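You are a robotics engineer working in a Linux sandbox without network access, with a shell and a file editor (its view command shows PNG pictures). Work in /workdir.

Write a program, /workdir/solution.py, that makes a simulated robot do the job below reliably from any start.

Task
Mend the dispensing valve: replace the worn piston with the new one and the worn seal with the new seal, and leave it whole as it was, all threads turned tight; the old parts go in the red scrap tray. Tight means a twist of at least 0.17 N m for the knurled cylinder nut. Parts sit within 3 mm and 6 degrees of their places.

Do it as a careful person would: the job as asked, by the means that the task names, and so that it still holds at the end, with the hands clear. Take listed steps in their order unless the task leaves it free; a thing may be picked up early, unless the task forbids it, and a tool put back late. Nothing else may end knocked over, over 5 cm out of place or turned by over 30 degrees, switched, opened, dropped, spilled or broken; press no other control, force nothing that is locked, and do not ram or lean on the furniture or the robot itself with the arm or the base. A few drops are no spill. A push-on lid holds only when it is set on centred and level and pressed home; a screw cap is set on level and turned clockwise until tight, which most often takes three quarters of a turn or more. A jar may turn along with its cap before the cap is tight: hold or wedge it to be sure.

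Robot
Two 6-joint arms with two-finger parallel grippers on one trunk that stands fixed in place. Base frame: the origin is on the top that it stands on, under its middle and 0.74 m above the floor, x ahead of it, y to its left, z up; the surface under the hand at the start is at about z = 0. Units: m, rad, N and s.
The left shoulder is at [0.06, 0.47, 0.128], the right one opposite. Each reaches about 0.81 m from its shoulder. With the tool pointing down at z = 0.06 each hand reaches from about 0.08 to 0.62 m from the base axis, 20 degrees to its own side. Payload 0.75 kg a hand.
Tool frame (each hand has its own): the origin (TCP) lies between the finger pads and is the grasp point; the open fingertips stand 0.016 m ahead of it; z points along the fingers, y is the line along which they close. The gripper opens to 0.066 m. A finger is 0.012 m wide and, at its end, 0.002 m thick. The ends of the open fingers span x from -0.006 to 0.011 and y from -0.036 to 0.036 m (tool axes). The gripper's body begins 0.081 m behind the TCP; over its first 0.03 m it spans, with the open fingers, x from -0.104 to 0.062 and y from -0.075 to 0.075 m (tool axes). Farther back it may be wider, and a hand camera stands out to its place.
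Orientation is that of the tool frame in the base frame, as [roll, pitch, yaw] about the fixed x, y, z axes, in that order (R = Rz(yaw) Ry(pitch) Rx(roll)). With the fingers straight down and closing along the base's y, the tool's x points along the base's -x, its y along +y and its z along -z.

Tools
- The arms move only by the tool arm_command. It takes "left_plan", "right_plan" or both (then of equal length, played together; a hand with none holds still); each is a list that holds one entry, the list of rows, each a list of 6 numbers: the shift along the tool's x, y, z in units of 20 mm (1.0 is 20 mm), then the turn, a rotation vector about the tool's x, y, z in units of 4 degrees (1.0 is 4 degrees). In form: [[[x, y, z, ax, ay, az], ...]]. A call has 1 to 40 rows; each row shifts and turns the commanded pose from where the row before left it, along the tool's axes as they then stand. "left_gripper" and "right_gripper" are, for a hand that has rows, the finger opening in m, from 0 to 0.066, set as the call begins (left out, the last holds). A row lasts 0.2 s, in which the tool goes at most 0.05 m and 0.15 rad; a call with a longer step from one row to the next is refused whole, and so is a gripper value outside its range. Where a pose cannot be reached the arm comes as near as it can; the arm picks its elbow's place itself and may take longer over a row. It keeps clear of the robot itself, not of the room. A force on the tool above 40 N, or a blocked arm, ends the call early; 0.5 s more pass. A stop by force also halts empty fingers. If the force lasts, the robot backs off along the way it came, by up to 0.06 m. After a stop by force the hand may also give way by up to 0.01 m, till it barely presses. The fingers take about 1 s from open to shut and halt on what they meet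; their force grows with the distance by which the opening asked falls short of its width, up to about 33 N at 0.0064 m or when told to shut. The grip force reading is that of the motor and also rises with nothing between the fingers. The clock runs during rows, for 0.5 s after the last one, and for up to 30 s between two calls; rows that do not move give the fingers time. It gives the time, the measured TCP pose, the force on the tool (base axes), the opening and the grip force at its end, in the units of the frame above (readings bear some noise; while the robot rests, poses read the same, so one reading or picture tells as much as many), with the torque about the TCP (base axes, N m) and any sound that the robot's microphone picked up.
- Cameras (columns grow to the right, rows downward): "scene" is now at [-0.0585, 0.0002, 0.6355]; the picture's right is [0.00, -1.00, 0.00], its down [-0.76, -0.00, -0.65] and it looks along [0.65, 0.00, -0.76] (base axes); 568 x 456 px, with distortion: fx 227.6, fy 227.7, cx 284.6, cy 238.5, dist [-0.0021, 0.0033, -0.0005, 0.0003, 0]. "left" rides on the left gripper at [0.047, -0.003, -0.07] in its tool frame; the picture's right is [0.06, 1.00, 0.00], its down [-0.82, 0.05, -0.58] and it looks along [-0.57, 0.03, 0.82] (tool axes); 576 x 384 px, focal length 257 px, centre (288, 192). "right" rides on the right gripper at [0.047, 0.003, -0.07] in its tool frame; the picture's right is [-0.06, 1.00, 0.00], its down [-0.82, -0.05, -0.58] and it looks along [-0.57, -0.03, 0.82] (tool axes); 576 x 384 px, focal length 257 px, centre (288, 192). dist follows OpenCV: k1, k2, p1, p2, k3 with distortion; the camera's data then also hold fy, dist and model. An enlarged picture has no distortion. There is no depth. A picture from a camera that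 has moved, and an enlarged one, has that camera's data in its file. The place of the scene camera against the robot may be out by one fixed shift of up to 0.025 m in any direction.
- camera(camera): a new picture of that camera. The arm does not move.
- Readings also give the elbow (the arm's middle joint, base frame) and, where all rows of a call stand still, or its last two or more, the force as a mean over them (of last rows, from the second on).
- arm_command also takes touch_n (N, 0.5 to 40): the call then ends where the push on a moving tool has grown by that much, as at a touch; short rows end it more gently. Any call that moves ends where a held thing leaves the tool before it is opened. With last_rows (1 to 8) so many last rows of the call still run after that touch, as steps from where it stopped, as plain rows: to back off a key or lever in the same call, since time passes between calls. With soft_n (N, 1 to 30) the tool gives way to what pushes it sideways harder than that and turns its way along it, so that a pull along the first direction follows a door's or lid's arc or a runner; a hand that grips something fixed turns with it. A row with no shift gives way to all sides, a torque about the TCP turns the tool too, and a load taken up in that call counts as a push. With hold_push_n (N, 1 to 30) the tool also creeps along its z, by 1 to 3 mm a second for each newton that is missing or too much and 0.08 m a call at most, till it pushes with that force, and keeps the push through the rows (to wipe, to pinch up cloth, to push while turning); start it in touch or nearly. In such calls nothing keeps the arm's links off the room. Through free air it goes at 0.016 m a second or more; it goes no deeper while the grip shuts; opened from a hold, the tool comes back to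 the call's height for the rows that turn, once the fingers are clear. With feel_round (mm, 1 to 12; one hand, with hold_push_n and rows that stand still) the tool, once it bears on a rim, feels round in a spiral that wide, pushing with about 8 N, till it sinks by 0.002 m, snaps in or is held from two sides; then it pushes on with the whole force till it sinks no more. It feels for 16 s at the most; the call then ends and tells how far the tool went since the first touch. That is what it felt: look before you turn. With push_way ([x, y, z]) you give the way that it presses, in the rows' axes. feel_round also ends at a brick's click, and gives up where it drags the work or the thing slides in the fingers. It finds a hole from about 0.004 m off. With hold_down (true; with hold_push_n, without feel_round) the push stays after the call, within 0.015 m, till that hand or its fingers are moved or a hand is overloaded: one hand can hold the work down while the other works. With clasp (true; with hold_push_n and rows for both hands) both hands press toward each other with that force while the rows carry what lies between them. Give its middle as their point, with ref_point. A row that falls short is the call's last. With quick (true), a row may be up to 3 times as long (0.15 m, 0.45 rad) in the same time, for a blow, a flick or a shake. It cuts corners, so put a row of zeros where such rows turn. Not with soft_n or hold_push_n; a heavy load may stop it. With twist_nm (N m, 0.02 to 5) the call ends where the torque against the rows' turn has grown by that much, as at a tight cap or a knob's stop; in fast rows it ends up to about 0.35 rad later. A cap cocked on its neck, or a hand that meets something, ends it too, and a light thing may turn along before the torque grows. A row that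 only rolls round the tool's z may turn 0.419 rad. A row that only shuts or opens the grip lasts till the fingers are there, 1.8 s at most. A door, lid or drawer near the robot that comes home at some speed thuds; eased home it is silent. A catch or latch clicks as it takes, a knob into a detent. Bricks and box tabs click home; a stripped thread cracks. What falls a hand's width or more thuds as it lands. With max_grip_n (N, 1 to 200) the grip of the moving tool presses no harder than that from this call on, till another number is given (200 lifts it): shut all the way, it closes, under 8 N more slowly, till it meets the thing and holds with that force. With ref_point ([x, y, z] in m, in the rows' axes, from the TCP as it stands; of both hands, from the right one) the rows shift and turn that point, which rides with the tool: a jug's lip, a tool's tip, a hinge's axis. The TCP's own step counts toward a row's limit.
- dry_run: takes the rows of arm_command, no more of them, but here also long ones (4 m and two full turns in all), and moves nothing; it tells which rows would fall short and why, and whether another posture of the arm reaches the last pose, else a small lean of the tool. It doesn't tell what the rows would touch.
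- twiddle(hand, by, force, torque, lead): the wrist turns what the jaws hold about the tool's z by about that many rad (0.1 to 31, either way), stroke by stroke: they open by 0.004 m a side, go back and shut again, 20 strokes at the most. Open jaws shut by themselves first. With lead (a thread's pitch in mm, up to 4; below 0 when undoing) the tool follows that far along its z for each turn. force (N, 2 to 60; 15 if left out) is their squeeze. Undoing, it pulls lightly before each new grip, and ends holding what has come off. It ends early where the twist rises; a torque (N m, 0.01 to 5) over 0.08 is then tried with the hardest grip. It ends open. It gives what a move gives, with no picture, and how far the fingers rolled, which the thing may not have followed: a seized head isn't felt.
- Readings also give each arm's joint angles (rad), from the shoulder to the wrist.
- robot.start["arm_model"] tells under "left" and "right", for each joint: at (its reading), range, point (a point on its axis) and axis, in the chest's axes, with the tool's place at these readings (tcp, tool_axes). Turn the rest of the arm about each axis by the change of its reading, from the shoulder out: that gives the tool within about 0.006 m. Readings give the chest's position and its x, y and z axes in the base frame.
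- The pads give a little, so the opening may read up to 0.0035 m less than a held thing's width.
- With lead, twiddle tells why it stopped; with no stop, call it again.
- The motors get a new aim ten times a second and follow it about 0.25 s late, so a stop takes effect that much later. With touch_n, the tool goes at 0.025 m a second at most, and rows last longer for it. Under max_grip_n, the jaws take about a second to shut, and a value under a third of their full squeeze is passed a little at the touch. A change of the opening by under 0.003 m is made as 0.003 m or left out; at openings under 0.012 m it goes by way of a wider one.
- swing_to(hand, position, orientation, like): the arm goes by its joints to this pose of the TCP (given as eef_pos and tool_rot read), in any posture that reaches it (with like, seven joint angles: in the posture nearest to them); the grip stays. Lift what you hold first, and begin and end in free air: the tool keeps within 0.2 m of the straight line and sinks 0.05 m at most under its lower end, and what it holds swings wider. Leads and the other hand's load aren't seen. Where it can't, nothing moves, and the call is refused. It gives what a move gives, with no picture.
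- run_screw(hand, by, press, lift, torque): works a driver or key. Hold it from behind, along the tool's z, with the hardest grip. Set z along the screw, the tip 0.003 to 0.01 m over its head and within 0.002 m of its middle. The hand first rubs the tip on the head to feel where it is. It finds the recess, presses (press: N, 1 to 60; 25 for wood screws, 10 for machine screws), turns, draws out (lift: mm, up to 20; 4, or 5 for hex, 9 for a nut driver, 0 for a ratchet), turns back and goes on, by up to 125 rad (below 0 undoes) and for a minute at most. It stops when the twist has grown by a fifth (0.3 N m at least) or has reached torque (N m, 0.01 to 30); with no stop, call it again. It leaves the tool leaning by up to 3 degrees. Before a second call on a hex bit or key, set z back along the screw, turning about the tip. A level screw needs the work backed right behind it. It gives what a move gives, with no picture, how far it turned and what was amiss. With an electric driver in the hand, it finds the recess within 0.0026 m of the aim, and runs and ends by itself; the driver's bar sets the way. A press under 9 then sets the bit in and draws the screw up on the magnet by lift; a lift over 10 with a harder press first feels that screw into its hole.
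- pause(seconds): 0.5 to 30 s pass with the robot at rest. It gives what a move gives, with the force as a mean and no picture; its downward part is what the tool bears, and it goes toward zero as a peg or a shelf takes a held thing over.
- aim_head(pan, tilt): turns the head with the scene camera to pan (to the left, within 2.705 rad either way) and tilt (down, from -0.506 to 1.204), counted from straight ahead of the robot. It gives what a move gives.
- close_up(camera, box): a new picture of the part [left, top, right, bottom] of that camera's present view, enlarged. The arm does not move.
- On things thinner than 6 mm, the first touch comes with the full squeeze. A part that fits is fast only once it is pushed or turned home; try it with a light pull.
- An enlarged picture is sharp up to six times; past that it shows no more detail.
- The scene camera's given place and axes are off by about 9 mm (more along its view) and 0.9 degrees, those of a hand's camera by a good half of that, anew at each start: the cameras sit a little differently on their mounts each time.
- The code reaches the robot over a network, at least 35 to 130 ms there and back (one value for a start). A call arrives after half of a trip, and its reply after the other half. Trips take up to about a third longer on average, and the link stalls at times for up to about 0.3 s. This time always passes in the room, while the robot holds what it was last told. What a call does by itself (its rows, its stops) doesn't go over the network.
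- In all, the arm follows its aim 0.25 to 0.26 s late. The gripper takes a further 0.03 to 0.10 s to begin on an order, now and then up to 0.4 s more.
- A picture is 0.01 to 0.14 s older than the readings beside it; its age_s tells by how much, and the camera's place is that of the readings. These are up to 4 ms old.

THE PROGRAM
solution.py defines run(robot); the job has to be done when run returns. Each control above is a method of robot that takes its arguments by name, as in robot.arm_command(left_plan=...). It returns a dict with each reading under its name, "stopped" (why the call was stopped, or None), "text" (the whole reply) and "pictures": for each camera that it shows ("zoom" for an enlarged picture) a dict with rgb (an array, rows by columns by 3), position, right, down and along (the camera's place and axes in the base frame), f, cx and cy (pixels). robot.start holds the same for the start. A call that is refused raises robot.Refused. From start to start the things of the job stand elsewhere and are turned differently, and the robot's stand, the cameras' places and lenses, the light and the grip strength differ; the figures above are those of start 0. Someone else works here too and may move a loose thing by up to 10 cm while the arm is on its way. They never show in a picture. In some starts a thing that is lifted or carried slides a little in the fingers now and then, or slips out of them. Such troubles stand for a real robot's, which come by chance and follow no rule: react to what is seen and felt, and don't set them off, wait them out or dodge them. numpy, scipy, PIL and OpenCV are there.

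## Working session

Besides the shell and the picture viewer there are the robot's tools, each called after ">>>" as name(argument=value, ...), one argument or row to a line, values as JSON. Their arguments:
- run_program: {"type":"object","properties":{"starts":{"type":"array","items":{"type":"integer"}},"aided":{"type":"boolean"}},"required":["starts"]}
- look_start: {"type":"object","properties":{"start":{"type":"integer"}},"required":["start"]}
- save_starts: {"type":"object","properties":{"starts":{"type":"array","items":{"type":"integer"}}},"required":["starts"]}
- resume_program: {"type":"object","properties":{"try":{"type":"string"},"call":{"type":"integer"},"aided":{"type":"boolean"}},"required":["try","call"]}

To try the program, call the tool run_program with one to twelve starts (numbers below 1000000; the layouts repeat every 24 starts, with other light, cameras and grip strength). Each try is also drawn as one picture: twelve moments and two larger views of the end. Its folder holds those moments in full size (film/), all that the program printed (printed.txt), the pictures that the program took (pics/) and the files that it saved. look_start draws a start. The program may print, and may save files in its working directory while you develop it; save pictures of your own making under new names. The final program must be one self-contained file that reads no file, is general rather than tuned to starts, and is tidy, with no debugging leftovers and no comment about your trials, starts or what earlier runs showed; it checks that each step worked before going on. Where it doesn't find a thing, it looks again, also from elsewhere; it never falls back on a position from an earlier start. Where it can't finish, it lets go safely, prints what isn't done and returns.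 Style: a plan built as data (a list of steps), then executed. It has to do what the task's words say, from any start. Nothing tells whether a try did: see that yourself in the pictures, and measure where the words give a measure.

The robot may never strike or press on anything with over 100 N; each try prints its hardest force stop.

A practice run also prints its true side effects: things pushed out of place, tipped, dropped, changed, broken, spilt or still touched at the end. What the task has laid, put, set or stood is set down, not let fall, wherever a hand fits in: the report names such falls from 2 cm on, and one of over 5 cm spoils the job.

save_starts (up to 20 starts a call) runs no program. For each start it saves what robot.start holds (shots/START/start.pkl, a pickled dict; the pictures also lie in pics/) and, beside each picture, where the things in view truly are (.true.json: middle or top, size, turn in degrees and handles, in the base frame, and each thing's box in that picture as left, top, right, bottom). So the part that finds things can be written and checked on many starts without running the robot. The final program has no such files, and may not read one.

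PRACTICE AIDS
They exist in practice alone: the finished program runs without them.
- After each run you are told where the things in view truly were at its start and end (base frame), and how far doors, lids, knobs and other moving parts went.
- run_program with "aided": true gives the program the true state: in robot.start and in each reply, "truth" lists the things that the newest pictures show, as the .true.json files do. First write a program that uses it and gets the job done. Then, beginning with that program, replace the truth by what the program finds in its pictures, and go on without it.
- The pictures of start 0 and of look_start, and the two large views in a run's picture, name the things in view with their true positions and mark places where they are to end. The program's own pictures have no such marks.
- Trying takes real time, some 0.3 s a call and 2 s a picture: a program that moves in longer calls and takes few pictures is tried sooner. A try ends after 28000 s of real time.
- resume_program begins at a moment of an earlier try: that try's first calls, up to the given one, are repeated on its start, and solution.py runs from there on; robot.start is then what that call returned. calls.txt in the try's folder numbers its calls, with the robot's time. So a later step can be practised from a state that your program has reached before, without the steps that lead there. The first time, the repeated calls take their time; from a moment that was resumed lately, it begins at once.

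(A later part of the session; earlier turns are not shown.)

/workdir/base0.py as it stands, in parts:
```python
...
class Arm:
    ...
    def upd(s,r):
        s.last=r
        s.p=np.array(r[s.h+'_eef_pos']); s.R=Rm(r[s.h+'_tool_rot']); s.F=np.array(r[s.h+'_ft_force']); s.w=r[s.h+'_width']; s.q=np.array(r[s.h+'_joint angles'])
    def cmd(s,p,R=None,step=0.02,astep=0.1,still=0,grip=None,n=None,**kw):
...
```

View /workdir/pics/a.png

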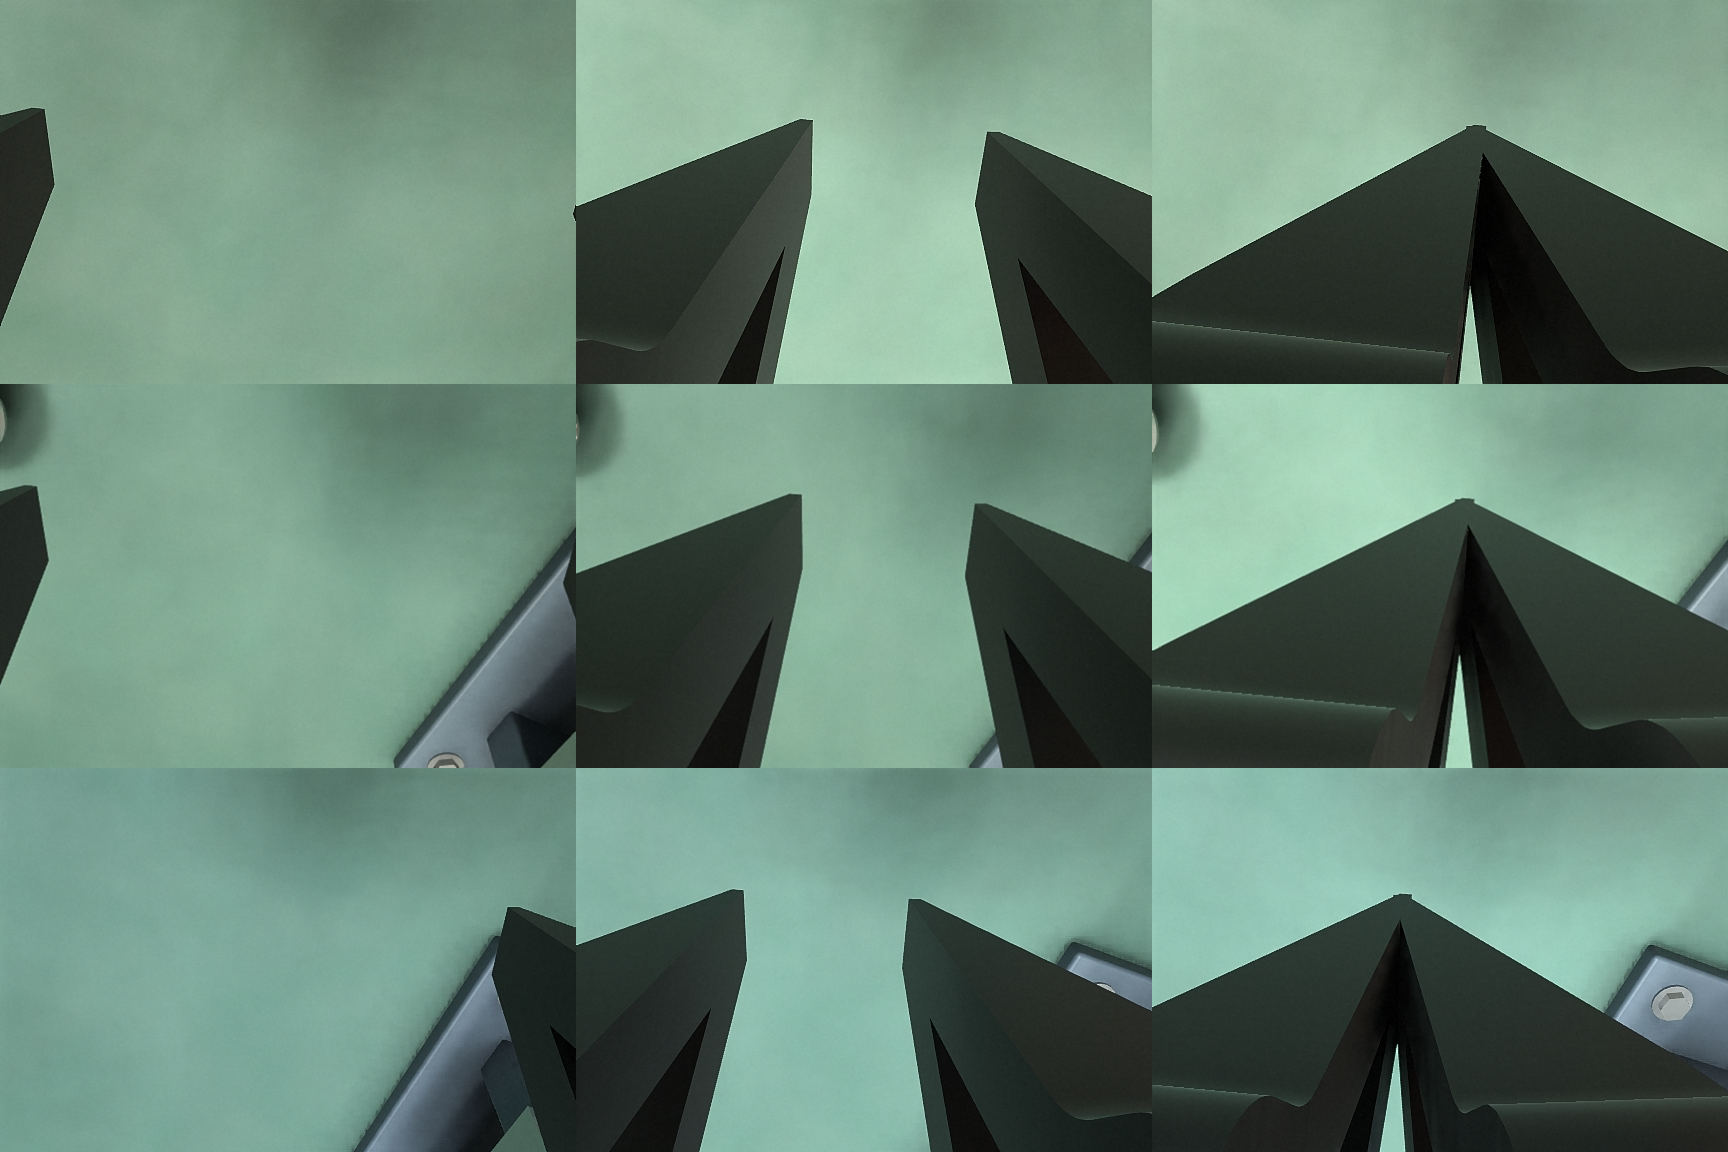

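```bash
mkdir -p /workdir/dev; cd /workdir/dev; cat > geo.py <<'EOF'
import cv2
import numpy as np
from scipy.ndimage import map_coordinates
from scipy.optimize import least_squares
from scipy.spatial import ConvexHull
from scipy.spatial.transform import Rotation

MM = 0.001
EX, EY, EZ = np.eye(3)


# ---------------------------------------------------------------- poses

def unit(v):
    v = np.asarray(v, float)
    return v / np.maximum(np.linalg.norm(v, axis=-1, keepdims=True), 1e-12)


def rot(vector):
    return Rotation.from_rotvec(vector).as_matrix()


def rotvec(R):
    return Rotation.from_matrix(R[:3, :3]).as_rotvec()


def pose(p=(0, 0, 0), R=None):
    T = np.eye(4)
    T[:3, 3] = p
    if R is not None:
        T[:3, :3] = R
    return T


def inv(T):
    return pose(-T[:3, :3].T @ T[:3, 3], T[:3, :3].T)


def apply(T, points):
    return np.asarray(points, float) @ T[:3, :3].T + T[:3, 3]


def moved(T, shift):
    return pose(shift) @ T


def nudged(T, step):
    """T shifted by step[:3] and turned about its own origin by step[3:], in the outer axes."""
    return pose(T[:3, 3] + step[:3], rot(step[3:]) @ T[:3, :3])


def gap(T, goal):
    """The step for which nudged(T, step) is the goal."""
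    return np.r_[goal[:3, 3] - T[:3, 3], rotvec(goal[:3, :3] @ T[:3, :3].T)]


def swing(a, b):
    """The least rotation that turns direction a into direction b."""
    a, b = unit(a), unit(b)
    axis = np.cross(a, b)
    if np.linalg.norm(axis) < 1e-9:
        axis = np.cross(a, EX if abs(a[0]) < 0.9 else EY)
    return rot(unit(axis) * np.arccos(np.clip(a @ b, -1, 1)))


def angle(a, b):
    return float(np.arccos(np.clip(unit(a) @ unit(b), -1, 1)))


def down(yaw):
    """Tool axes with the fingers straight down; at yaw 0 they close along the base's y."""
    return rot(EZ * yaw) @ np.diag([-1.0, 1.0, -1.0])
EOF
cat > vis.py <<'EOF'
from geo import *
# ---------------------------------------------------------------- shapes and pictures

class Shape:
    """A rigid thing as its visible edges and the convex solids that hide what is behind (sizes in mm)."""

    def __init__(self):
        self.lines, self.rings, self.walls, self.solids = [], [], [], []

    def line(self, a, b):
        self.lines.append((np.array(a) * MM, np.array(b) * MM))
        return self

    def ring(self, r, z, at=(0, 0)):
        self.rings.append((np.array([at[0], at[1], z]) * MM, r * MM))
        return self

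    def solid(self, corners, grow=-0.15):
        planes = np.unique(ConvexHull(np.array(corners) * MM).equations.round(7), axis=0)
        self.solids.append(planes - [0, 0, 0, grow * MM])
        return self

    def box(self, x, y, z, edges="xyz", levels=(0, 1)):
        self.solid([(a, b, c) for a in x for b in y for c in z])
        for i in (0, 1):
            for j in (0, 1):
                if "x" in edges and j in levels:
                    self.line((x[0], y[i], z[j]), (x[1], y[i], z[j]))
                if "y" in edges and j in levels:
                    self.line((x[i], y[0], z[j]), (x[i], y[1], z[j]))
                if "z" in edges:
                    self.line((x[i], y[j], z[0]), (x[i], y[j], z[1]))
        return self

    def drum(self, r, z, at=(0, 0), rings=(0, 1), wall=True):
        turn = np.linspace(0, 2 * np.pi, 20, endpoint=False)
        self.solid([(at[0] + r * np.cos(t), at[1] + r * np.sin(t), h) for t in turn for h in z], -0.05)
        for i in rings:
            self.ring(r, z[i], at)
        if wall:
            self.walls.append((np.array(at) * MM, r * MM, z[0] * MM, z[1] * MM))
        return self

    def samples(self, eye, spacing):
        """Points along the edges as seen from eye, with the edges' directions and numbers."""
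        lines = list(self.lines)
        for at, r, z0, z1 in self.walls:
            way = eye[:2] - at
            if np.linalg.norm(way) > 1.5 * r:
                for side in (-1, 1):
                    t = np.arctan2(way[1], way[0]) + side * np.arccos(r / np.linalg.norm(way))
                    foot = at + r * np.array([np.cos(t), np.sin(t)])
                    lines.append((np.r_[foot, z0], np.r_[foot, z1]))
            else:
                lines += [None, None]
        points, ways, numbers = [], [], []
        for number, ends in enumerate(lines):
            if ends is not None:
                n = max(2, int(np.linalg.norm(ends[1] - ends[0]) / spacing))
                points.append(ends[0] + np.outer((np.arange(n) + 0.5) / n, ends[1] - ends[0]))
                ways.append(np.tile(unit(ends[1] - ends[0]), (n, 1)))
                numbers.append(np.full(n, number))
        for number, (centre, r) in enumerate(self.rings, len(lines)):
            t = np.linspace(0, 2 * np.pi, max(12, int(2 * np.pi * r / spacing)), endpoint=False)
            points.append(centre + r * np.c_[np.cos(t), np.sin(t), 0 * t])
            ways.append(np.c_[-np.sin(t), np.cos(t), 0 * t])
            numbers.append(np.full(len(t), number))
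        return np.vstack(points), np.vstack(ways), np.concatenate(numbers)

    def hides(self, eye, points):
        hidden = np.zeros(len(points), bool)
        for planes in self.solids:
            outside = planes[:, :3] @ eye + planes[:, 3]
            rate = (points - eye) @ planes[:, :3].T
            t = -outside / np.where(np.abs(rate) < 1e-12, 1e-12, rate)
            enter = np.where(rate < 0, t, 0).max(1)
            leave = np.where(rate >= 0, t, 1).min(1)
            hidden |= np.minimum(leave, 1) > np.maximum(enter, 0)
        return hidden


class View:
    """A picture with its pinhole camera; T is the camera's pose."""

    def __init__(self, picture, T=None):
        self.rgb = np.asarray(picture["rgb"])
        self.f, self.centre = picture["f"], np.array([picture["cx"], picture["cy"]]) - 0.5
        axes = Rotation.from_matrix(np.c_[picture["right"], picture["down"], picture["along"]])
        self.T = pose(picture["position"], axes.as_matrix()) if T is None else T
        self.size = np.array(self.rgb.shape[1::-1])
        self.smooth = cv2.GaussianBlur(self.rgb.astype(np.float32), (0, 0), 0.8)

    def project(self, points, T=None):
        local = apply(inv(self.T if T is None else T), points)
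        return self.centre + self.f * local[..., :2] / np.maximum(local[..., 2:], 1e-3)

    def ray(self, pixel):
        flat = (np.asarray(pixel, float) - self.centre) / self.f
        return unit(np.concatenate([flat, np.ones_like(flat[..., :1])], -1) @ self.T[:3, :3].T)

    def at_height(self, pixel, z):
        way = self.ray(pixel)
        return self.T[:3, 3] + way * (z - self.T[2, 3]) / way[..., 2:]

    def inside(self, pixels, margin=3):
        return np.all((pixels > margin) & (pixels < self.size - 1 - margin), axis=-1)

    def colours(self, pixels):
        flat = pixels.reshape(len(pixels), -1, 2).astype(np.float32)
        found = cv2.remap(self.smooth, flat, None, cv2.INTER_LINEAR, borderMode=cv2.BORDER_REPLICATE)
        return found.reshape(pixels.shape[:-1] + (3,))

    def outline(self, shape, T, others=(), spacing=5):
        """The edge points of a shape that are in sight: points and directions (own axes), edge numbers."""
        eye = apply(inv(T), self.T[:3, 3])
        points, ways, numbers = shape.samples(eye, spacing * np.linalg.norm(eye - shape.middle()) / self.f)
        placed = apply(T, points)
        keep = self.inside(self.project(placed)) & ((placed - self.T[:3, 3]) @ self.T[:3, 2] > 0.02)
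        keep &= np.abs(np.sum(unit(points - eye) * ways, 1)) < 0.97
        for thing, where in [(shape, T), *others]:
            back = inv(where)
            keep[keep] = ~thing.hides(apply(back, self.T[:3, 3]), apply(back, placed[keep]))
        return points[keep], ways[keep], numbers[keep]

    def normals(self, points, ways):
        pixels = self.project(points)
        along = unit(self.project(points + 1e-4 * ways) - pixels)
        return pixels, along[:, ::-1] * [1, -1]

    def slopes(self, pixels, normals, reach):
        """The colour's rate of change across each edge, at half-pixel steps out to the reach."""
        steps = np.arange(-reach - 1, reach + 1.1, 0.5)
        across = pixels[:, None] + steps[:, None] * normals[:, None]
        along = (normals[:, ::-1] * [1, -1])[:, None]
        profile = sum(self.colours(across + k * along) for k in (-1.5, 0, 1.5)) / 3
        return steps[1:-1], np.linalg.norm(profile[:, 2:] - profile[:, :-2], axis=-1)

    def edges(self, pixels, normals, reach):
        """The offset of the likeliest edge along each normal, and a weight that is 0 where there is none."""
        steps, slope = self.slopes(pixels, normals, reach)
        before, here, after = slope[:, :-2], slope[:, 1:-1], slope[:, 2:]
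        peak = (here >= before) & (here > after) & (here > 4)
        worth = peak * np.sqrt(np.minimum(here, 60)) * np.exp(-(steps[1:-1] / reach) ** 2)
        rows, best = np.arange(len(pixels)), worth.argmax(1)
        a, b, c = before[rows, best], here[rows, best], after[rows, best]
        offset = steps[1:-1][best] + 0.25 * (a - c) / np.minimum(a - 2 * b + c, -1e-6)
        found = worth[rows, best] > 0
        return np.where(found, offset, 0), found * np.minimum(b / 20, 1)
def _middle(self):
    return np.mean([a for a,b in self.lines]+[b for a,b in self.lines]+[c for c,r in self.rings],axis=0)
Shape.middle=_middle

def fit_camera(view, things, reaches=(8,5,3,2,1.5,1.5), others=(), prior=(0.01,0.1)):
    T0=view.T.copy()
    for reach in reaches:
        P,W=[],[]
        for i,(shape,T) in enumerate(things):
            p,w,_=view.outline(shape,T,[t for j,t in enumerate(things) if j!=i]+list(others))
            P.append(apply(T,p)); W.append(w@T[:3,:3].T)
        P,W=np.vstack(P),np.vstack(W)
        px,n=view.normals(P,W)
        off,wt=view.edges(px,n,reach)
        tgt=px+off[:,None]*n
        for it in range(4):
            r=np.sum((view.project(P)-tgt)*n,1)
            J=np.stack([(np.sum((view.project(P,nudged(view.T,np.eye(6)[k]*1e-6))-tgt)*n,1)-r)/1e-6 for k in range(6)],1)
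            w=wt/(1+(r/(reach/4))**2)
            pw=1/np.repeat(prior,3)**2
            H=J.T@(w[:,None]*J)+np.diag(pw)
            view.T=nudged(view.T,-np.linalg.solve(H,J.T@(w*r)+pw*gap(T0,view.T)))
    r=np.sum((view.project(P)-tgt)*n,1)
    return np.mean((np.abs(r)<0.7)&(wt>0)), len(P), np.sqrt(np.diag(np.linalg.inv(H)))

def draw(view, things, others=(), scale=2, spacing=3):
    im=cv2.resize(view.rgb[:,:,::-1],None,fx=scale,fy=scale,interpolation=cv2.INTER_CUBIC)
    for i,(shape,T) in enumerate(things):
        p,w,_=view.outline(shape,T,[t for j,t in enumerate(things) if j!=i]+list(others),spacing)
        for u in view.project(apply(T,p)):
            u=(u+0.5)*scale-0.5
            cv2.circle(im,(int(round(u[0]*16)),int(round(u[1]*16))),12,(0,0,255) if i%2==0 else (255,0,255),-1,cv2.LINE_AA,4)
    return im
EOF
cat > t1.py <<'EOF'
from vis import *
import pickle,sys
np.set_printoptions(precision=3,suppress=True,linewidth=200)
cyl=Shape().box((-24,24),(-38,38),(72,124))
for y in (-29,29):
    cyl.drum(10.4,(128,137.3),(0,y),rings=()).ring(3.5,138,(0,y)).ring(10,138,(0,y))
def blue(rgb):
    r,g,b=np.moveaxis(rgb.astype(float),-1,0)
    return (b>1.5*r+10)&(b>1.15*g)&(b>35)
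def coarse(v,V):
    m=blue(v.rgb).astype(np.uint8)
    c=apply(V,np.array([(x,y,z) for x in(-24,24) for y in (-38,38) for z in (72,124)])*MM)
    hull=cv2.convexHull(v.project(c).astype(np.int32))
    t=np.zeros(m.shape,np.uint8); cv2.fillConvexPoly(t,hull,1)
    pad=50
    sc=cv2.matchTemplate(cv2.copyMakeBorder(m.astype(np.float32)-0.3,pad,pad,pad,pad,cv2.BORDER_CONSTANT,value=0),t.astype(np.float32),cv2.TM_CCORR)
    j,i=np.unravel_index(sc.argmax(),sc.shape)
    c0=v.project(c.mean(0)); 
    v.T[:3,:3]=swing(v.ray(c0+[i-pad,j-pad]),v.ray(c0))@v.T[:3,:3]
if __name__=='__main__':
  ims=[]
  for s in (0,2,8):
    D=pickle.load(open(f'../runs/007_start{s}/log.pkl','rb')); V=pose(D['V'])
    for l in D['log']:
        if l['tag']!='valve': continue
        v=View(l['pic']); T0=v.T.copy()
        coarse(v,V)
        q=fit_camera(v,[(cyl,V)],(12,10,8,6,5,4,3,2,1.5,1.5))
        g=gap(T0,v.T); l['T']=v.T; l['T0']=T0; l['score']=q[0]
        print(s,'%.2f'%q[0],q[1],g[:3]*1000,np.degrees(g[3:]),q[2][:3]*1000, l['q'])
        if s==2: ims.append(draw(v,[(cyl,V)],scale=1)[:250,100:476])
    pickle.dump(D,open(f'cal{s}.pkl','wb'))
  cv2.imwrite('../pics/a.png',np.vstack([np.hstack(ims[i*4:i*4+4]) for i in range(4)]))
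EOF
time python3 t1.py
```

```text
0 0.86 103 [ 2.402  6.825 -0.087] [2.249 0.295 1.896] [1.445 1.877 0.539] [ 1.126  0.51   0.     0.89  -0.01   1.74  -1.475]
0 0.44 141 [ 28.831   4.285 -10.826] [ 4.173 11.804  1.562] [0.808 1.556 0.51 ] [ 1.072  0.867  0.     0.211  0.056  2.187 -1.496]
0 0.39 124 [-1.648 -0.619 -2.975] [-1.303 -2.758  1.431] [0.712 3.356 0.856] [ 1.361  0.426  0.     1.171 -0.365  1.59  -1.229]
0 0.59 75 [ 5.436 -4.238  2.969] [2.091 1.942 1.743] [3.834 4.719 1.61 ] [ 1.134  0.442  0.     0.981 -0.068  1.62  -0.457]
0 0.49 172 [-3.504 -7.354 -2.73 ] [ 2.757 -1.439  2.299] [0.572 1.055 0.79 ] [ 1.159  0.115  0.     1.588 -0.155  1.07  -0.372]
0 0.85 103 [-2.759  0.058 -0.25 ] [ 3.745 -0.206  2.113] [1.465 1.835 0.531] [ 1.073  0.829  0.     0.34   0.007  2.08  -0.49 ]
0 0.71 184 [-0.063  0.244 -2.12 ] [ 1.502 -0.927  1.489] [0.352 0.639 0.385] [ 1.091  0.342  0.     1.304 -0.08   1.307  0.298]
0 0.83 163 [ 3.165 -2.2    1.235] [2.858 0.957 1.529] [0.489 0.728 0.419] [1.004 0.37  0.    1.114 0.096 1.531 0.19 ]
0 0.78 147 [ 1.06  -0.585 -1.484] [ 1.66  -0.66   1.922] [0.444 0.961 0.431] [ 1.157  0.374  0.     1.197 -0.197  1.4    0.377]
0 0.69 156 [ 5.083 -3.207 -1.354] [2.723 0.128 1.9  ] [0.481 0.718 0.292] [ 1.051  0.293  0.     1.391 -0.08   1.262  1.058]
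0 0.90 166 [ 7.357 -1.979 -0.411] [ 1.408 -0.641  2.288] [0.477 1.013 0.38 ] [ 1.285  0.337  0.     1.241 -0.391  1.492  1.335]
0 0.88 182 [ 7.236 -2.075 -0.188] [1.689 0.3   1.906] [0.403 0.8   0.267] [ 1.227  0.106  0.     1.646 -0.328  1.023  1.346]
0 0.81 153 [ 7.598 -1.222 -2.979] [ 2.563 -0.459  1.985] [0.549 1.372 0.403] [ 1.086  0.218  0.     1.372 -0.087  1.326  1.89 ]
0 0.92 131 [ 9.829 -0.074 -1.179] [1.713 0.084 1.858] [0.542 1.099 0.374] [ 1.168  0.091  0.     1.587 -0.274  1.143  2.046]
0 0.87 82 [ 7.997  1.647 -2.237] [ 1.434 -0.191  1.569] [0.803 2.156 0.591] [ 1.063  0.152  0.     1.48  -0.113  1.265  1.883]
0 0.88 92 [10.727  5.913 -1.242] [1.076 0.481 1.679] [0.687 2.129 0.594] [ 1.107  0.154  0.     1.466 -0.094  1.321  2.683]
0 0.40 117 [-5.447 -1.074 -3.228] [-0.905 -4.422  1.877] [3.167 5.039 0.744] [1.007 0.215 0.    1.346 0.054 1.381 2.559]
0 0.92 79 [ 8.203  6.495 -1.683] [ 1.435 -0.651  1.824] [1.758 1.992 0.965] [1.005 0.443 0.    1.049 0.017 1.723 2.574]
2 0.83 76 [ 1.497 -0.831 -1.473] [-0.368  2.92   1.265] [2.004 1.967 0.877] [ 1.129  0.073  0.     1.536 -0.01   1.534 -1.47 ]
2 0.21 85 [-1.123  3.22   8.607] [-2.712  7.563 -2.541] [4.933 6.741 2.523] [ 1.005  0.314  0.     1.141  0.084  1.929 -1.574]
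2 0.83 107 [10.789 -4.596  1.611] [0.878 5.773 1.566] [0.702 2.437 0.861] [ 1.351  0.103  0.     1.546 -0.281  1.614 -1.251]
2 0.84 74 [-12.044  -1.661  -7.569] [-2.18  -2.559  1.012] [2.88  3.449 1.139] [ 1.07   0.122  0.     1.407 -0.007  1.623 -0.511]
2 0.72 130 [ 3.116 -5.163  7.632] [0.136 3.803 1.537] [0.729 1.743 1.176] [ 1.094 -0.175  0.     1.826 -0.07   1.216 -0.459]
2 0.49 77 [-19.252  -1.526   9.69 ] [-6.795 -4.969  1.85 ] [1.029 6.975 1.185] [ 0.997  0.471  0.     0.988  0.066  2.018 -0.553]
2 0.82 105 [-4.035 -3.649  2.421] [-1.442 -0.381  1.416] [1.207 1.458 0.54 ] [ 1.005  0.148  0.     1.503 -0.002  1.515  0.204]
2 0.85 103 [-2.913 -4.361  2.403] [-0.729 -0.061  1.43 ] [1.876 2.432 0.681] [0.906 0.206 0.    1.314 0.152 1.733 0.12 ]
2 0.85 84 [-4.005 -2.859  2.299] [-1.692 -0.283  1.327] [0.715 1.949 0.468] [ 1.077  0.183  0.     1.395 -0.094  1.593  0.276]
2 0.75 108 [-0.454 -3.831  1.888] [-1.191 -0.393  1.441] [0.997 1.301 0.381] [ 0.962  0.106  0.     1.574 -0.009  1.485  0.951]
2 0.89 175 [-0.309 -5.085  2.94 ] [-1.253 -0.279  1.407] [0.582 0.772 0.408] [ 1.227  0.131  0.     1.45  -0.276  1.66   1.218]
2 0.89 168 [-0.391 -3.854  4.506] [-1.411  0.15   1.379] [0.514 0.862 0.307] [ 1.143 -0.098  0.     1.747 -0.159  1.297  1.175]
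2 0.90 109 [ 1.647 -0.363  4.026] [-1.375 -0.352  1.44 ] [1.709 2.044 0.782] [ 0.99   0.061  0.     1.503 -0.005  1.578  1.778]
2 0.72 114 [9.753 0.018 6.055] [-1.826  2.481  1.947] [0.884 2.493 0.627] [ 1.07  -0.082  0.     1.663 -0.145  1.428  1.878]
2 0.81 67 [-7.098  0.139 -6.161] [-0.887 -4.021  1.457] [2.408 2.999 1.035] [ 0.955 -0.014  0.     1.6   -0.031  1.529  1.756]
2 0.98 84 [1.374 2.593 4.829] [-1.238 -0.412  1.52 ] [2.09  2.725 1.038] [ 1.007 -0.012  0.     1.562 -0.007  1.6    2.574]
2 0.84 140 [-10.253   1.024   3.92 ] [-0.401 -4.135  1.464] [0.778 2.321 0.841] [0.901 0.07  0.    1.47  0.11  1.637 2.478]
2 0.89 94 [1.98  1.23  2.602] [-0.462 -0.604  1.349] [0.929 2.201 1.342] [0.911 0.257 0.    1.306 0.056 1.885 2.491]
8 0.77 87 [ 0.909 -6.765  5.593] [-2.505 -2.044 -1.133] [1.666 1.78  0.6  ] [ 1.18   0.234  0.     1.328 -0.016  1.59  -1.417]
8 0.32 101 [-2.011  0.363  1.22 ] [-6.472  4.33  -3.142] [3.344 4.409 1.754] [ 1.059  0.508  0.     0.84   0.098  2.032 -1.499]
8 0.80 111 [  9.42  -11.859   6.216] [-1.569  2.326 -2.255] [0.676 2.093 0.913] [ 1.375  0.284  0.     1.316 -0.283  1.686 -1.243]
8 0.88 72 [-6.296 -4.16   0.633] [-0.979 -5.485 -1.139] [2.993 2.832 1.032] [ 1.129  0.291  0.     1.183 -0.021  1.688 -0.447]
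8 0.79 133 [ 3.501 -4.537  8.74 ] [-0.022 -1.804 -1.637] [0.656 1.392 1.102] [ 1.164 -0.021  0.     1.674 -0.098  1.23  -0.391]
8 0.69 106 [-19.374  -5.149   9.726] [-0.682 -9.323 -0.627] [0.88  3.287 0.729] [ 1.051  0.719  0.     0.569  0.086  2.19  -0.483]
8 0.77 105 [-5.671 -0.245  2.085] [-0.375 -4.407 -1.583] [1.074 1.284 0.508] [ 1.068  0.307  0.     1.297 -0.01   1.571  0.267]
8 0.81 98 [-3.338 -1.979  1.474] [ 0.366 -3.528 -0.944] [1.906 2.357 0.841] [0.972 0.363 0.    1.091 0.155 1.791 0.201]
8 0.86 69 [-3.631 -3.343  3.435] [ 0.439 -3.194 -1.448] [1.931 2.261 1.054] [ 1.131  0.358  0.     1.162 -0.103  1.665  0.319]
8 0.73 119 [-6.825 -0.568  1.437] [ 0.25  -2.773 -1.494] [0.819 1.125 0.373] [ 1.031  0.255  0.     1.386 -0.017  1.532  1.026]
8 0.91 164 [-9.066 -2.107  2.948] [-0.202 -2.68  -1.554] [0.612 0.988 0.443] [ 1.264  0.307  0.     1.211 -0.279  1.738  1.236]
8 0.87 171 [-8.365 -0.463  2.756] [-0.129 -2.828 -1.594] [0.483 0.835 0.286] [ 1.203  0.061  0.     1.585 -0.18   1.323  1.227]
8 0.87 114 [-9.921 -1.566  3.461] [-0.749 -2.268 -1.219] [1.54  2.037 0.809] [ 1.056  0.206  0.     1.318 -0.014  1.621  1.85 ]
8 0.87 127 [-12.298  -3.556   2.903] [-0.015 -2.648 -1.384] [0.856 1.834 0.69 ] [ 1.138  0.073  0.     1.496 -0.161  1.457  1.943]
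8 0.89 75 [-9.644 -1.893  4.33 ] [-0.594 -2.164 -1.322] [2.157 2.85  1.015] [ 1.035  0.133  0.     1.421 -0.047  1.571  1.833]
8 0.92 98 [-10.592  -4.294   6.429] [-1.693 -2.23  -1.339] [2.118 2.633 1.056] [ 1.075  0.136  0.     1.379 -0.014  1.635  2.642]
8 0.94 141 [-11.042  -4.016   5.637] [-1.331 -2.783 -0.589] [0.929 2.303 0.825] [0.977 0.216 0.    1.278 0.105 1.679 2.555]
8 0.35 100 [-15.593   4.217   7.776] [-3.072 -5.188  1.167] [1.534 4.747 1.992] [0.979 0.417 0.    1.07  0.073 1.962 2.569]
real	0m2.522s
user	0m2.345s
sys	0m0.233s
```

View /workdir/pics/a.png

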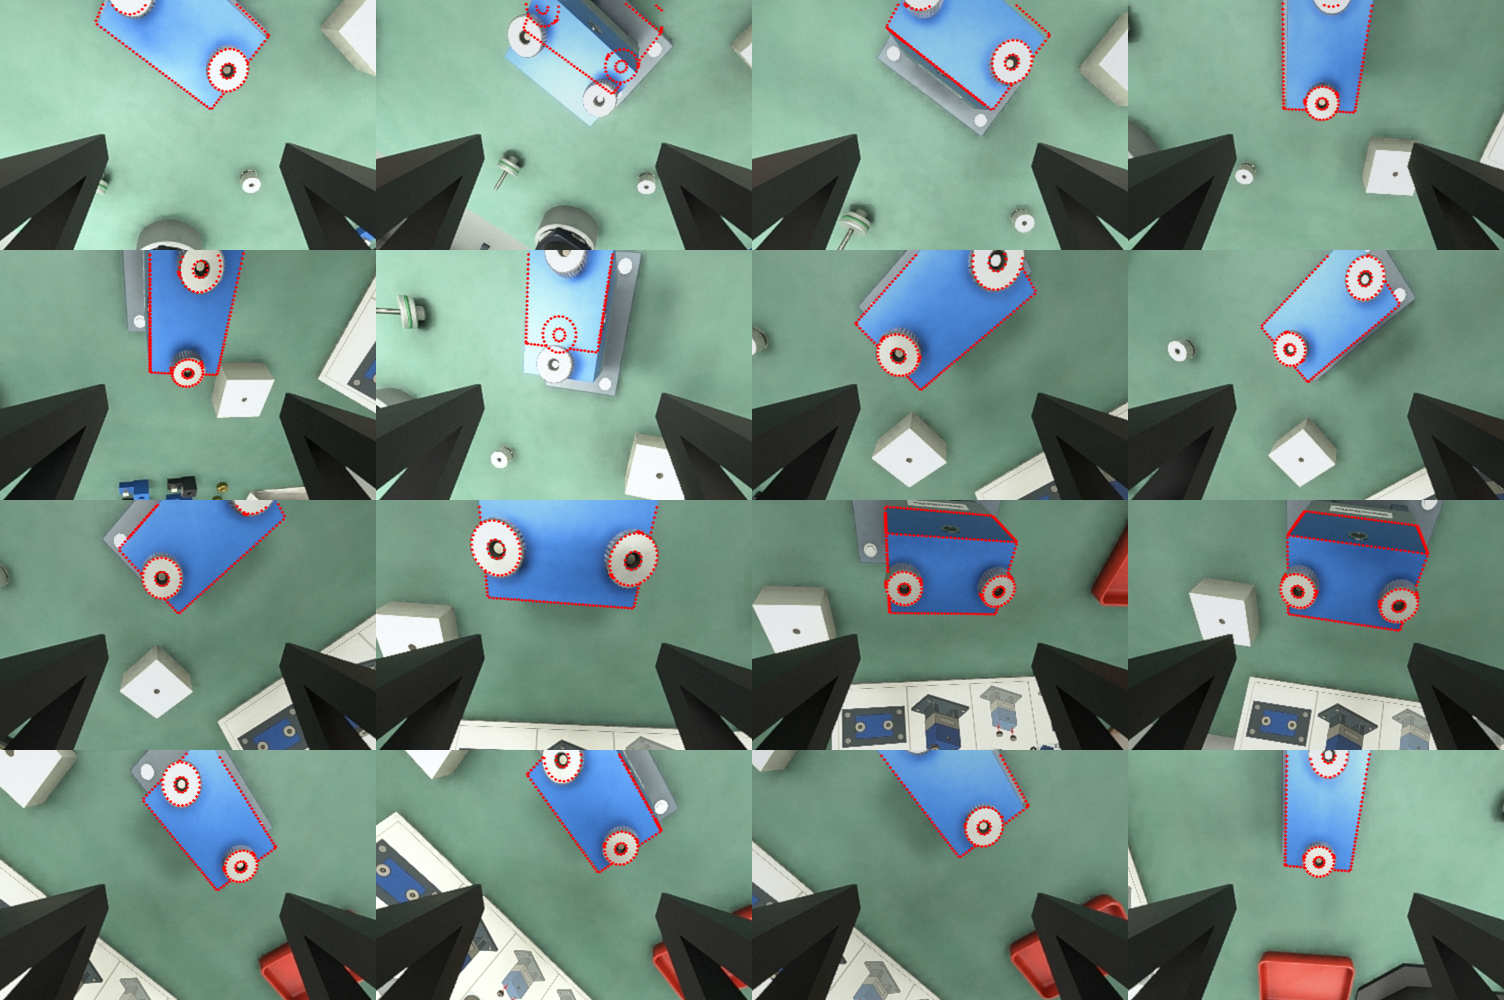

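```bash
cd /workdir/dev; cat > kin.py <<'EOF'
from geo import *
JOINTS = [0, 1, 3, 4, 5, 6]
class Chain:
    """The arm's geometry as the motors' readings give it."""

    def __init__(self, start, side):
        model = start["arm_model"][side]
        chest = pose(start["chest position"], Rotation.from_matrix(np.array(start["chest axes"]).T).as_matrix())
        self.rest = np.array(model["at"])[JOINTS]
        self.limits = np.array(model["range"])[JOINTS].T
        self.points = apply(chest, np.array(model["point"])[JOINTS])
        self.axes = unit(np.array(model["axis"])[JOINTS] @ chest[:3, :3].T)
        self.tool = chest @ pose(model["tcp"], Rotation.from_matrix(np.array(model["tool_axes"]).T).as_matrix())

    def forward(self, q):
        """The tool's pose and its Jacobian."""
        T, axes, points = np.eye(4), [], []
        for axis, point, turn in zip(self.axes, self.points, q - self.rest):
            axes.append(T[:3, :3] @ axis)
            points.append(apply(T, point))
            R = cv2.Rodrigues(axis * turn)[0]
            T = T @ pose(point - R @ point, R)
        T = T @ self.tool
        return T, np.c_[np.cross(axes, T[:3, 3] - np.array(points)), axes].T

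    def solve(self, goal, q):
        """The joint angles next to q that give the pose, or None."""
        for _ in range(40):
            T, J = self.forward(q)
            miss = gap(T, goal)
            if np.abs(miss).max() < 1e-6:
                return q
            step = np.linalg.solve(J.T @ J + 1e-7 * np.eye(6), J.T @ miss)
            q = np.clip(q + step * min(1, 0.4 / np.abs(step).max()), *self.limits)
        return None
def read_pose(r,side): return pose(r[side+'_eef_pos'],Rotation.from_euler('xyz',r[side+'_tool_rot']).as_matrix())
EOF
cat > rec.py <<'EOF'
import pickle, time
class Recorder:
    def __init__(self, robot):
        self._r=robot; self.Refused=robot.Refused; self.start=robot.start; self.calls=[]
        self.calls.append(('start',{},self._plain(robot.start),0))
    def _plain(self,r):
        d={k:v for k,v in r.items() if k!='pictures'}
        d['pictures']={k:{a:p[a] for a in p.keys()} for k,p in r.get('pictures',{}).items()}
        return d
    def __getattr__(self,name):
        def call(**kw):
            t=time.time(); r=getattr(self._r,name)(**kw)
            self.calls.append((name,kw,self._plain(r),time.time()-t)); return r
        return call
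    def save(self): pickle.dump(self.calls,open('calls.pkl','wb'))
EOF
cat > build.py <<'EOF'
import sys,re
out=[]
for f in sys.argv[1:]:
    out.append(re.sub(r'(?m)^from (geo|vis|kin|rec|arm|model|see) import \*\n','',open('/workdir/dev/'+f).read()))
open('/workdir/solution.py','w').write('\n'.join(out))
EOF
cat > e1.py <<'EOF'
def run(robot):
    robot=Recorder(robot)
    rng=np.random.default_rng(1)
    st={s:read_pose(robot.start,s) for s in ('left','right')}
    def go(goals,still=3,n=None):
        if n is None: n=int(max(1,*[max(np.linalg.norm(gap(st[s],g)[:3])/0.03,np.linalg.norm(gap(st[s],g)[3:])/0.12)+1 for s,g in goals.items()]))
        kw={}
        for s,g in goals.items():
            d=gap(st[s],g); rows=[]
            for k in range(n):
                a=nudged(st[s],d*k/n); b=nudged(st[s],d*(k+1)/n); x=inv(a)@b
                rows.append([float(v) for v in np.r_[x[:3,3]/0.02,np.degrees(rotvec(x))/4]])
            kw[s+'_plan']=[rows+[[0.]*6]*still]; st[s]=g
        robot.arm_command(**kw); robot.calls[-1][2]['cmd']=dict(st)
    for c,yaw in (([0.28,0.2,0.22],-1.2),([0.2,0.25,0.12],-0.5)):
        base={'left':pose(c,down(yaw)),'right':pose(np.array(c)*[1,-1,1],down(-yaw))}
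        go(base)
        for k in range(22):
            sc=[0.012,0.003][k%2]
            go({s:nudged(base[s],rng.normal(size=6)*np.r_[[sc]*3,[sc*4]*3]) for s in base})
            if k%5==0: go(dict(st),still=4)
    g=pose([0.25,0.25,0.2],down(-1.0))
    r=robot.swing_to(hand='left',position=[0.25,0.25,0.2],orientation=[float(x) for x in Rotation.from_matrix(g[:3,:3]).as_euler('xyz')])
    st['left']=g; robot.calls[-1][2]['cmd']=dict(st)
    print(r['text'][:200])
    for k in range(4): go({'left':nudged(g,rng.normal(size=6)*0.01)})
    robot.save()
EOF
python3 build.py geo.py kin.py rec.py e1.py
```

```text
(no output)
```

>>> run_program(
  starts=[2,8],
)

```text
start 2: the program ran to its end; ended at 93 s after 61 calls; force stops 0; side effects: none; picture: runs/008_start2/film.png
truly, at the start (base frame, m): new seal middle [0.162, -0.014, 0.011], turned 50.0 degrees; new piston middle [0.038, 0.143, 0.025], turned -120.0 degrees; blue air cylinder middle [0.25, 0.15, 0.098], turned -90.0 degrees; knurled cylinder nut middle [0.25, 0.179, 0.131], turned -90.0 degrees; knurled cylinder nut middle [0.25, 0.121, 0.131], turned -90.0 degrees; scrap top [0.25, 0.415, 0.004], turned -90.0 degrees; manifold bar middle [0.222, -0.5, 0.035], turned -90.0 degrees; red scrap tray middle [0.25, 0.415, 0.014], turned -90.0 degrees; knurled coil nut middle [0.385, -0.366, 0.007], turned -90.0 degrees; valve island leaflet middle [0.559, -0.5, 0.133], turned -90.0 degrees; valve leaflet middle [0.563, 0.234, 0.133], turned -89.0 degrees; blue valve coil middle [0.293, -0.285, 0.016], turned -90.0 degrees; knurled coil nut middle [0.385, -0.308, 0.007], turned -90.0 degrees; black valve coil middle [0.201, -0.285, 0.016], turned -90.0 degrees; knurled coil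 nut middle [0.385, -0.25, 0.007], turned -90.0 degrees; black valve coil middle [0.293, -0.223, 0.016], turned -90.0 degrees
truly, at the end (base frame, m): new seal middle [0.162, -0.014, 0.011], turned 50.0 degrees; new piston middle [0.038, 0.143, 0.025], turned -120.0 degrees; blue air cylinder middle [0.25, 0.15, 0.098], turned -90.0 degrees; knurled cylinder nut middle [0.25, 0.179, 0.131], turned -90.0 degrees; knurled cylinder nut middle [0.25, 0.121, 0.131], turned -90.0 degrees; scrap top [0.25, 0.415, 0.004], turned -90.0 degrees; blue valve coil middle [0.201, -0.223, 0.016], turned -90.0 degrees; black valve coil middle [0.201, -0.285, 0.016], turned -90.0 degrees; black valve coil middle [0.293, -0.223, 0.016], turned -90.0 degrees; blue valve coil middle [0.293, -0.285, 0.016], turned -90.0 degrees; knurled coil nut middle [0.385, -0.25, 0.007], turned -90.0 degrees; knurled coil nut middle [0.385, -0.308, 0.007], turned -90.0 degrees; red scrap tray middle [0.25, 0.415, 0.014], turned -90.0 degrees; manifold bar middle [0.222, -0.5, 0.035], turned -90.0 degrees; piston holder middle [0.35, 0.015, 0.019], turned -90.0 degrees; valve leaflet middle [0.563, 0.234, 0.133], turned -89.0 degrees
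clock: 87.5
left_eef_pos: [0.247, 0.2515, 0.1952]
left_tool_rot: [-3.142, -0.011, 2.145]
left_ft_force: [-7.0, 6.0, -5.4]
left_ft_torque: [-0.26, -0.11, 0.03]
left_width: 0.066
left_gripper_force: 0.1

start 8: the program ran to its end; ended at 93 s after 61 calls; force stops 0; side effects: none; picture: runs/008_start8/film.png
truly, at the start (base frame, m): new seal middle [0.268, -0.01, 0.011], turned -147.0 degrees; new piston middle [0.205, -0.001, 0.029], turned -176.0 degrees; blue air cylinder middle [0.25, 0.1, 0.098], turned -90.0 degrees; knurled cylinder nut middle [0.25, 0.129, 0.131], turned -90.0 degrees; knurled cylinder nut middle [0.25, 0.071, 0.131], turned -90.0 degrees; scrap top [0.25, 0.365, 0.004], turned -90.0 degrees; red scrap tray middle [0.25, 0.365, 0.014], turned -90.0 degrees; manifold bar middle [0.222, -0.55, 0.035], turned -90.0 degrees; knurled coil nut middle [0.385, -0.416, 0.007], turned -90.0 degrees; blue valve coil middle [0.293, -0.335, 0.016], turned -90.0 degrees; knurled coil nut middle [0.385, -0.358, 0.007], turned -90.0 degrees; black valve coil middle [0.201, -0.335, 0.016], turned -90.0 degrees; valve island leaflet middle [0.559, -0.55, 0.133], turned -90.0 degrees; valve leaflet middle [0.53, 0.159, 0.133], turned -80.0 degrees; black valve coil middle [0.293, -0.273, 0.016], turned -90.0 degrees; knurled coil nut middle [0.385, -0.3, 0.007], turned -90.0 degrees
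truly, at the end (base frame, m): new seal middle [0.268, -0.01, 0.011], turned -147.0 degrees; new piston middle [0.205, -0.001, 0.029], turned -176.0 degrees; blue air cylinder middle [0.25, 0.1, 0.098], turned -90.0 degrees; knurled cylinder nut middle [0.25, 0.129, 0.131], turned -90.0 degrees; knurled cylinder nut middle [0.25, 0.071, 0.131], turned -90.0 degrees; scrap top [0.25, 0.365, 0.004], turned -90.0 degrees; blue valve coil middle [0.201, -0.273, 0.016], turned -90.0 degrees; black valve coil middle [0.201, -0.335, 0.016], turned -90.0 degrees; black valve coil middle [0.293, -0.273, 0.016], turned -90.0 degrees; blue valve coil middle [0.293, -0.335, 0.016], turned -90.0 degrees; red scrap tray middle [0.25, 0.365, 0.014], turned -90.0 degrees; knurled coil nut middle [0.385, -0.3, 0.007], turned -90.0 degrees; knurled coil nut middle [0.385, -0.358, 0.007], turned -90.0 degrees; piston holder middle [0.35, -0.035, 0.019], turned -90.0 degrees; knurled coil nut middle [0.385, -0.416, 0.007], turned -90.0 degrees; valve leaflet middle [0.53, 0.159, 0.133], turned -80.0 degrees
clock: 87.6
left_eef_pos: [0.2474, 0.2518, 0.1958]
left_tool_rot: [-3.138, -0.007, 2.143]
left_ft_force: [-7.3, 6.0, -5.7]
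left_ft_torque: [-0.21, -0.16, 0.01]
left_width: 0.0659
left_gripper_force: 0
```

```bash
cd /workdir/dev; cat > t2.py <<'EOF'
from kin import *
import pickle,sys,glob
import matplotlib; matplotlib.use('Agg'); import matplotlib.pyplot as plt
np.set_printoptions(precision=2,suppress=True,linewidth=200)
fig,ax=plt.subplots(4,6,figsize=(18,10))
for si,f in enumerate(sorted(glob.glob('../runs/008_*/calls.pkl'))):
  C=pickle.load(open(f,'rb'))
  print('time/call',np.mean([c[3] for c in C]))
  for hi,side in enumerate(('left','right')):
    ch=Chain(C[0][2],side); E=[];TAU=[];DQ=[];FK=[]; qp=None
    for n,kw,r,dt in C[1:]:
        qj=np.array(r[side+'_joint angles'])[JOINTS]
        T=read_pose(r,side); q=ch.solve(T,qj); qc=ch.solve(r['cmd'][side],qj)
        FK.append(np.r_[gap(ch.forward(qj)[0],T),q-qj])
        J=ch.forward(q)[1]; tau=J.T@np.r_[r.get(side+'_mean force',r[side+'_ft_force']),r[side+'_ft_torque']]
        E.append(qc-q); TAU.append(tau); DQ.append(q-qp if qp is not None else 0*q); qp=q
    E,TAU,DQ,FK=map(np.array,(E,TAU,DQ,FK))
    print(side,'fk mean',FK.mean(0)*1000,'\n  sd',FK.std(0)*1000)
    print('  k',np.array([np.polyfit(E[:,j],TAU[:,j],1) for j in range(6)]).T.tolist().__repr__()[:0],np.array([np.polyfit(E[:,j],TAU[:,j],1) for j in range(6)]).T)
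    for j in range(6):
        a=ax[si*2+hi,j]; a.scatter(E[:,j]*1000,TAU[:,j],c=np.clip(DQ[:,j]*1000,-3,3),cmap='coolwarm',s=14,edgecolors='k',linewidths=.3)
        if hi==0: a.scatter(E[-5:,j]*1000,TAU[-5:,j],marker='x',c='g')
plt.tight_layout(); plt.savefig('../pics/a.png',dpi=85)
EOF
python3 t2.py
```

```text
Traceback (most recent call last):
  File "/workdir/dev/t2.py", line 3, in <module>
    import matplotlib; matplotlib.use('Agg'); import matplotlib.pyplot as plt
    ^^^^^^^^^^^^^^^^^
ModuleNotFoundError: No module named 'matplotlib'
```

```bash
cd /workdir/dev; cat > plot.py <<'EOF'
import cv2,numpy as np
def scatter(x,y,c=None,title='',w=290,h=220):
    im=np.full((h,w,3),255,np.uint8); x=np.array(x,float); y=np.array(y,float)
    x0,x1,y0,y1=x.min(),x.max()+1e-9,y.min(),y.max()+1e-9
    U=lambda a:int(15+(a-x0)/(x1-x0)*(w-30)); V=lambda b:int(h-18-(b-y0)/(y1-y0)*(h-40))
    cv2.line(im,(U(0),0),(U(0),h),(200,200,200)); cv2.line(im,(0,V(0)),(w,V(0)),(200,200,200))
    for i in range(len(x)):
        col=(0,0,0) if c is None else ((0,0,255) if c[i]>0 else (255,0,0) if c[i]<0 else (120,120,120))
        cv2.circle(im,(U(x[i]),V(y[i])),2,col,-1)
    cv2.putText(im,'%s y %.3g..%.3g'%(title,y0,y1),(2,12),0,0.42,(0,0,0)); cv2.putText(im,'x %.3g..%.3g'%(x0,x1),(2,h-4),0,0.42,(0,0,0))
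    cv2.rectangle(im,(0,0),(w-1,h-1),(0,0,0)); return im
def grid(ims,cols,out='/workdir/pics/a.png'):
    h=max(i.shape[0] for i in ims); w=max(i.shape[1] for i in ims)
    M=np.zeros((h*((len(ims)+cols-1)//cols),w*cols,3),np.uint8)
    for k,i in enumerate(ims): M[k//cols*h:k//cols*h+i.shape[0],k%cols*w:k%cols*w+i.shape[1]]=i
    cv2.imwrite(out,M)
EOF
python3 - <<'EOF'
s=open('/workdir/dev/t2.py').read()
s=s.replace("import matplotlib; matplotlib.use('Agg'); import matplotlib.pyplot as plt","from plot import *").replace("fig,ax=plt.subplots(4,6,figsize=(18,10))","ims=[]")
s=s[:s.index("        a=ax[")]+"        ims.append(scatter(E[:,j]*1000,TAU[:,j],np.trunc(DQ[:,j]*1000/2.5),side+str(j)))\ngrid(ims,6)\n"
open('/workdir/dev/t2.py','w').write(s)
EOF
python3 t2.py
```

```text
time/call 1.4221537805372668
left fk mean [-0.03  0.24 -0.26  0.15  0.36  0.05 -0.54 -0.26  1.22  0.19 -0.63 -0.52] 
  sd [0.23 0.22 0.26 1.07 0.9  1.12 0.79 0.91 1.   0.86 0.88 1.02]
  k  [[ -54.93   11.   -299.7    -3.64  101.56   -3.05]
 [  -0.08    0.35   -0.32   -0.01   -0.04   -0.  ]]
right fk mean [-0.02  0.16 -0.21  0.01  0.2  -0.03  0.24  0.66  0.06  0.17 -0.61  0.25] 
  sd [0.19 0.22 0.28 1.04 1.   0.96 0.75 0.82 0.85 0.91 0.9  1.11]
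  k  [[ -22.81    4.5  -361.73   -5.02   85.66   -2.24]
 [  -0.05    0.43   -0.43    0.05    0.36   -0.01]]
time/call 1.480943783637016
left fk mean [ 0.01  0.03 -0.01  0.01  0.04 -0.03 -0.1  -0.04  0.07  0.02 -0.   -0.13] 
  sd [0.23 0.23 0.21 0.94 0.95 1.05 0.8  0.75 0.89 0.78 0.87 1.03]
  k  [[ -22.81   16.51 -346.02   -6.75   95.57   -0.8 ]
 [  -0.09    0.47   -1.31    0.08   -0.35   -0.01]]
right fk mean [ 0.04  0.14  0.05  0.23 -0.06  0.02  0.11  0.29 -0.45  0.08 -0.06  0.07] 
  sd [0.2  0.24 0.25 1.17 0.88 1.1  0.84 0.79 0.84 0.84 1.03 1.05]
  k  [[ -33.38    2.89 -331.11   -0.9    76.07   -2.37]
 [  -0.1     0.37   -0.4     0.      0.17   -0.01]]
```

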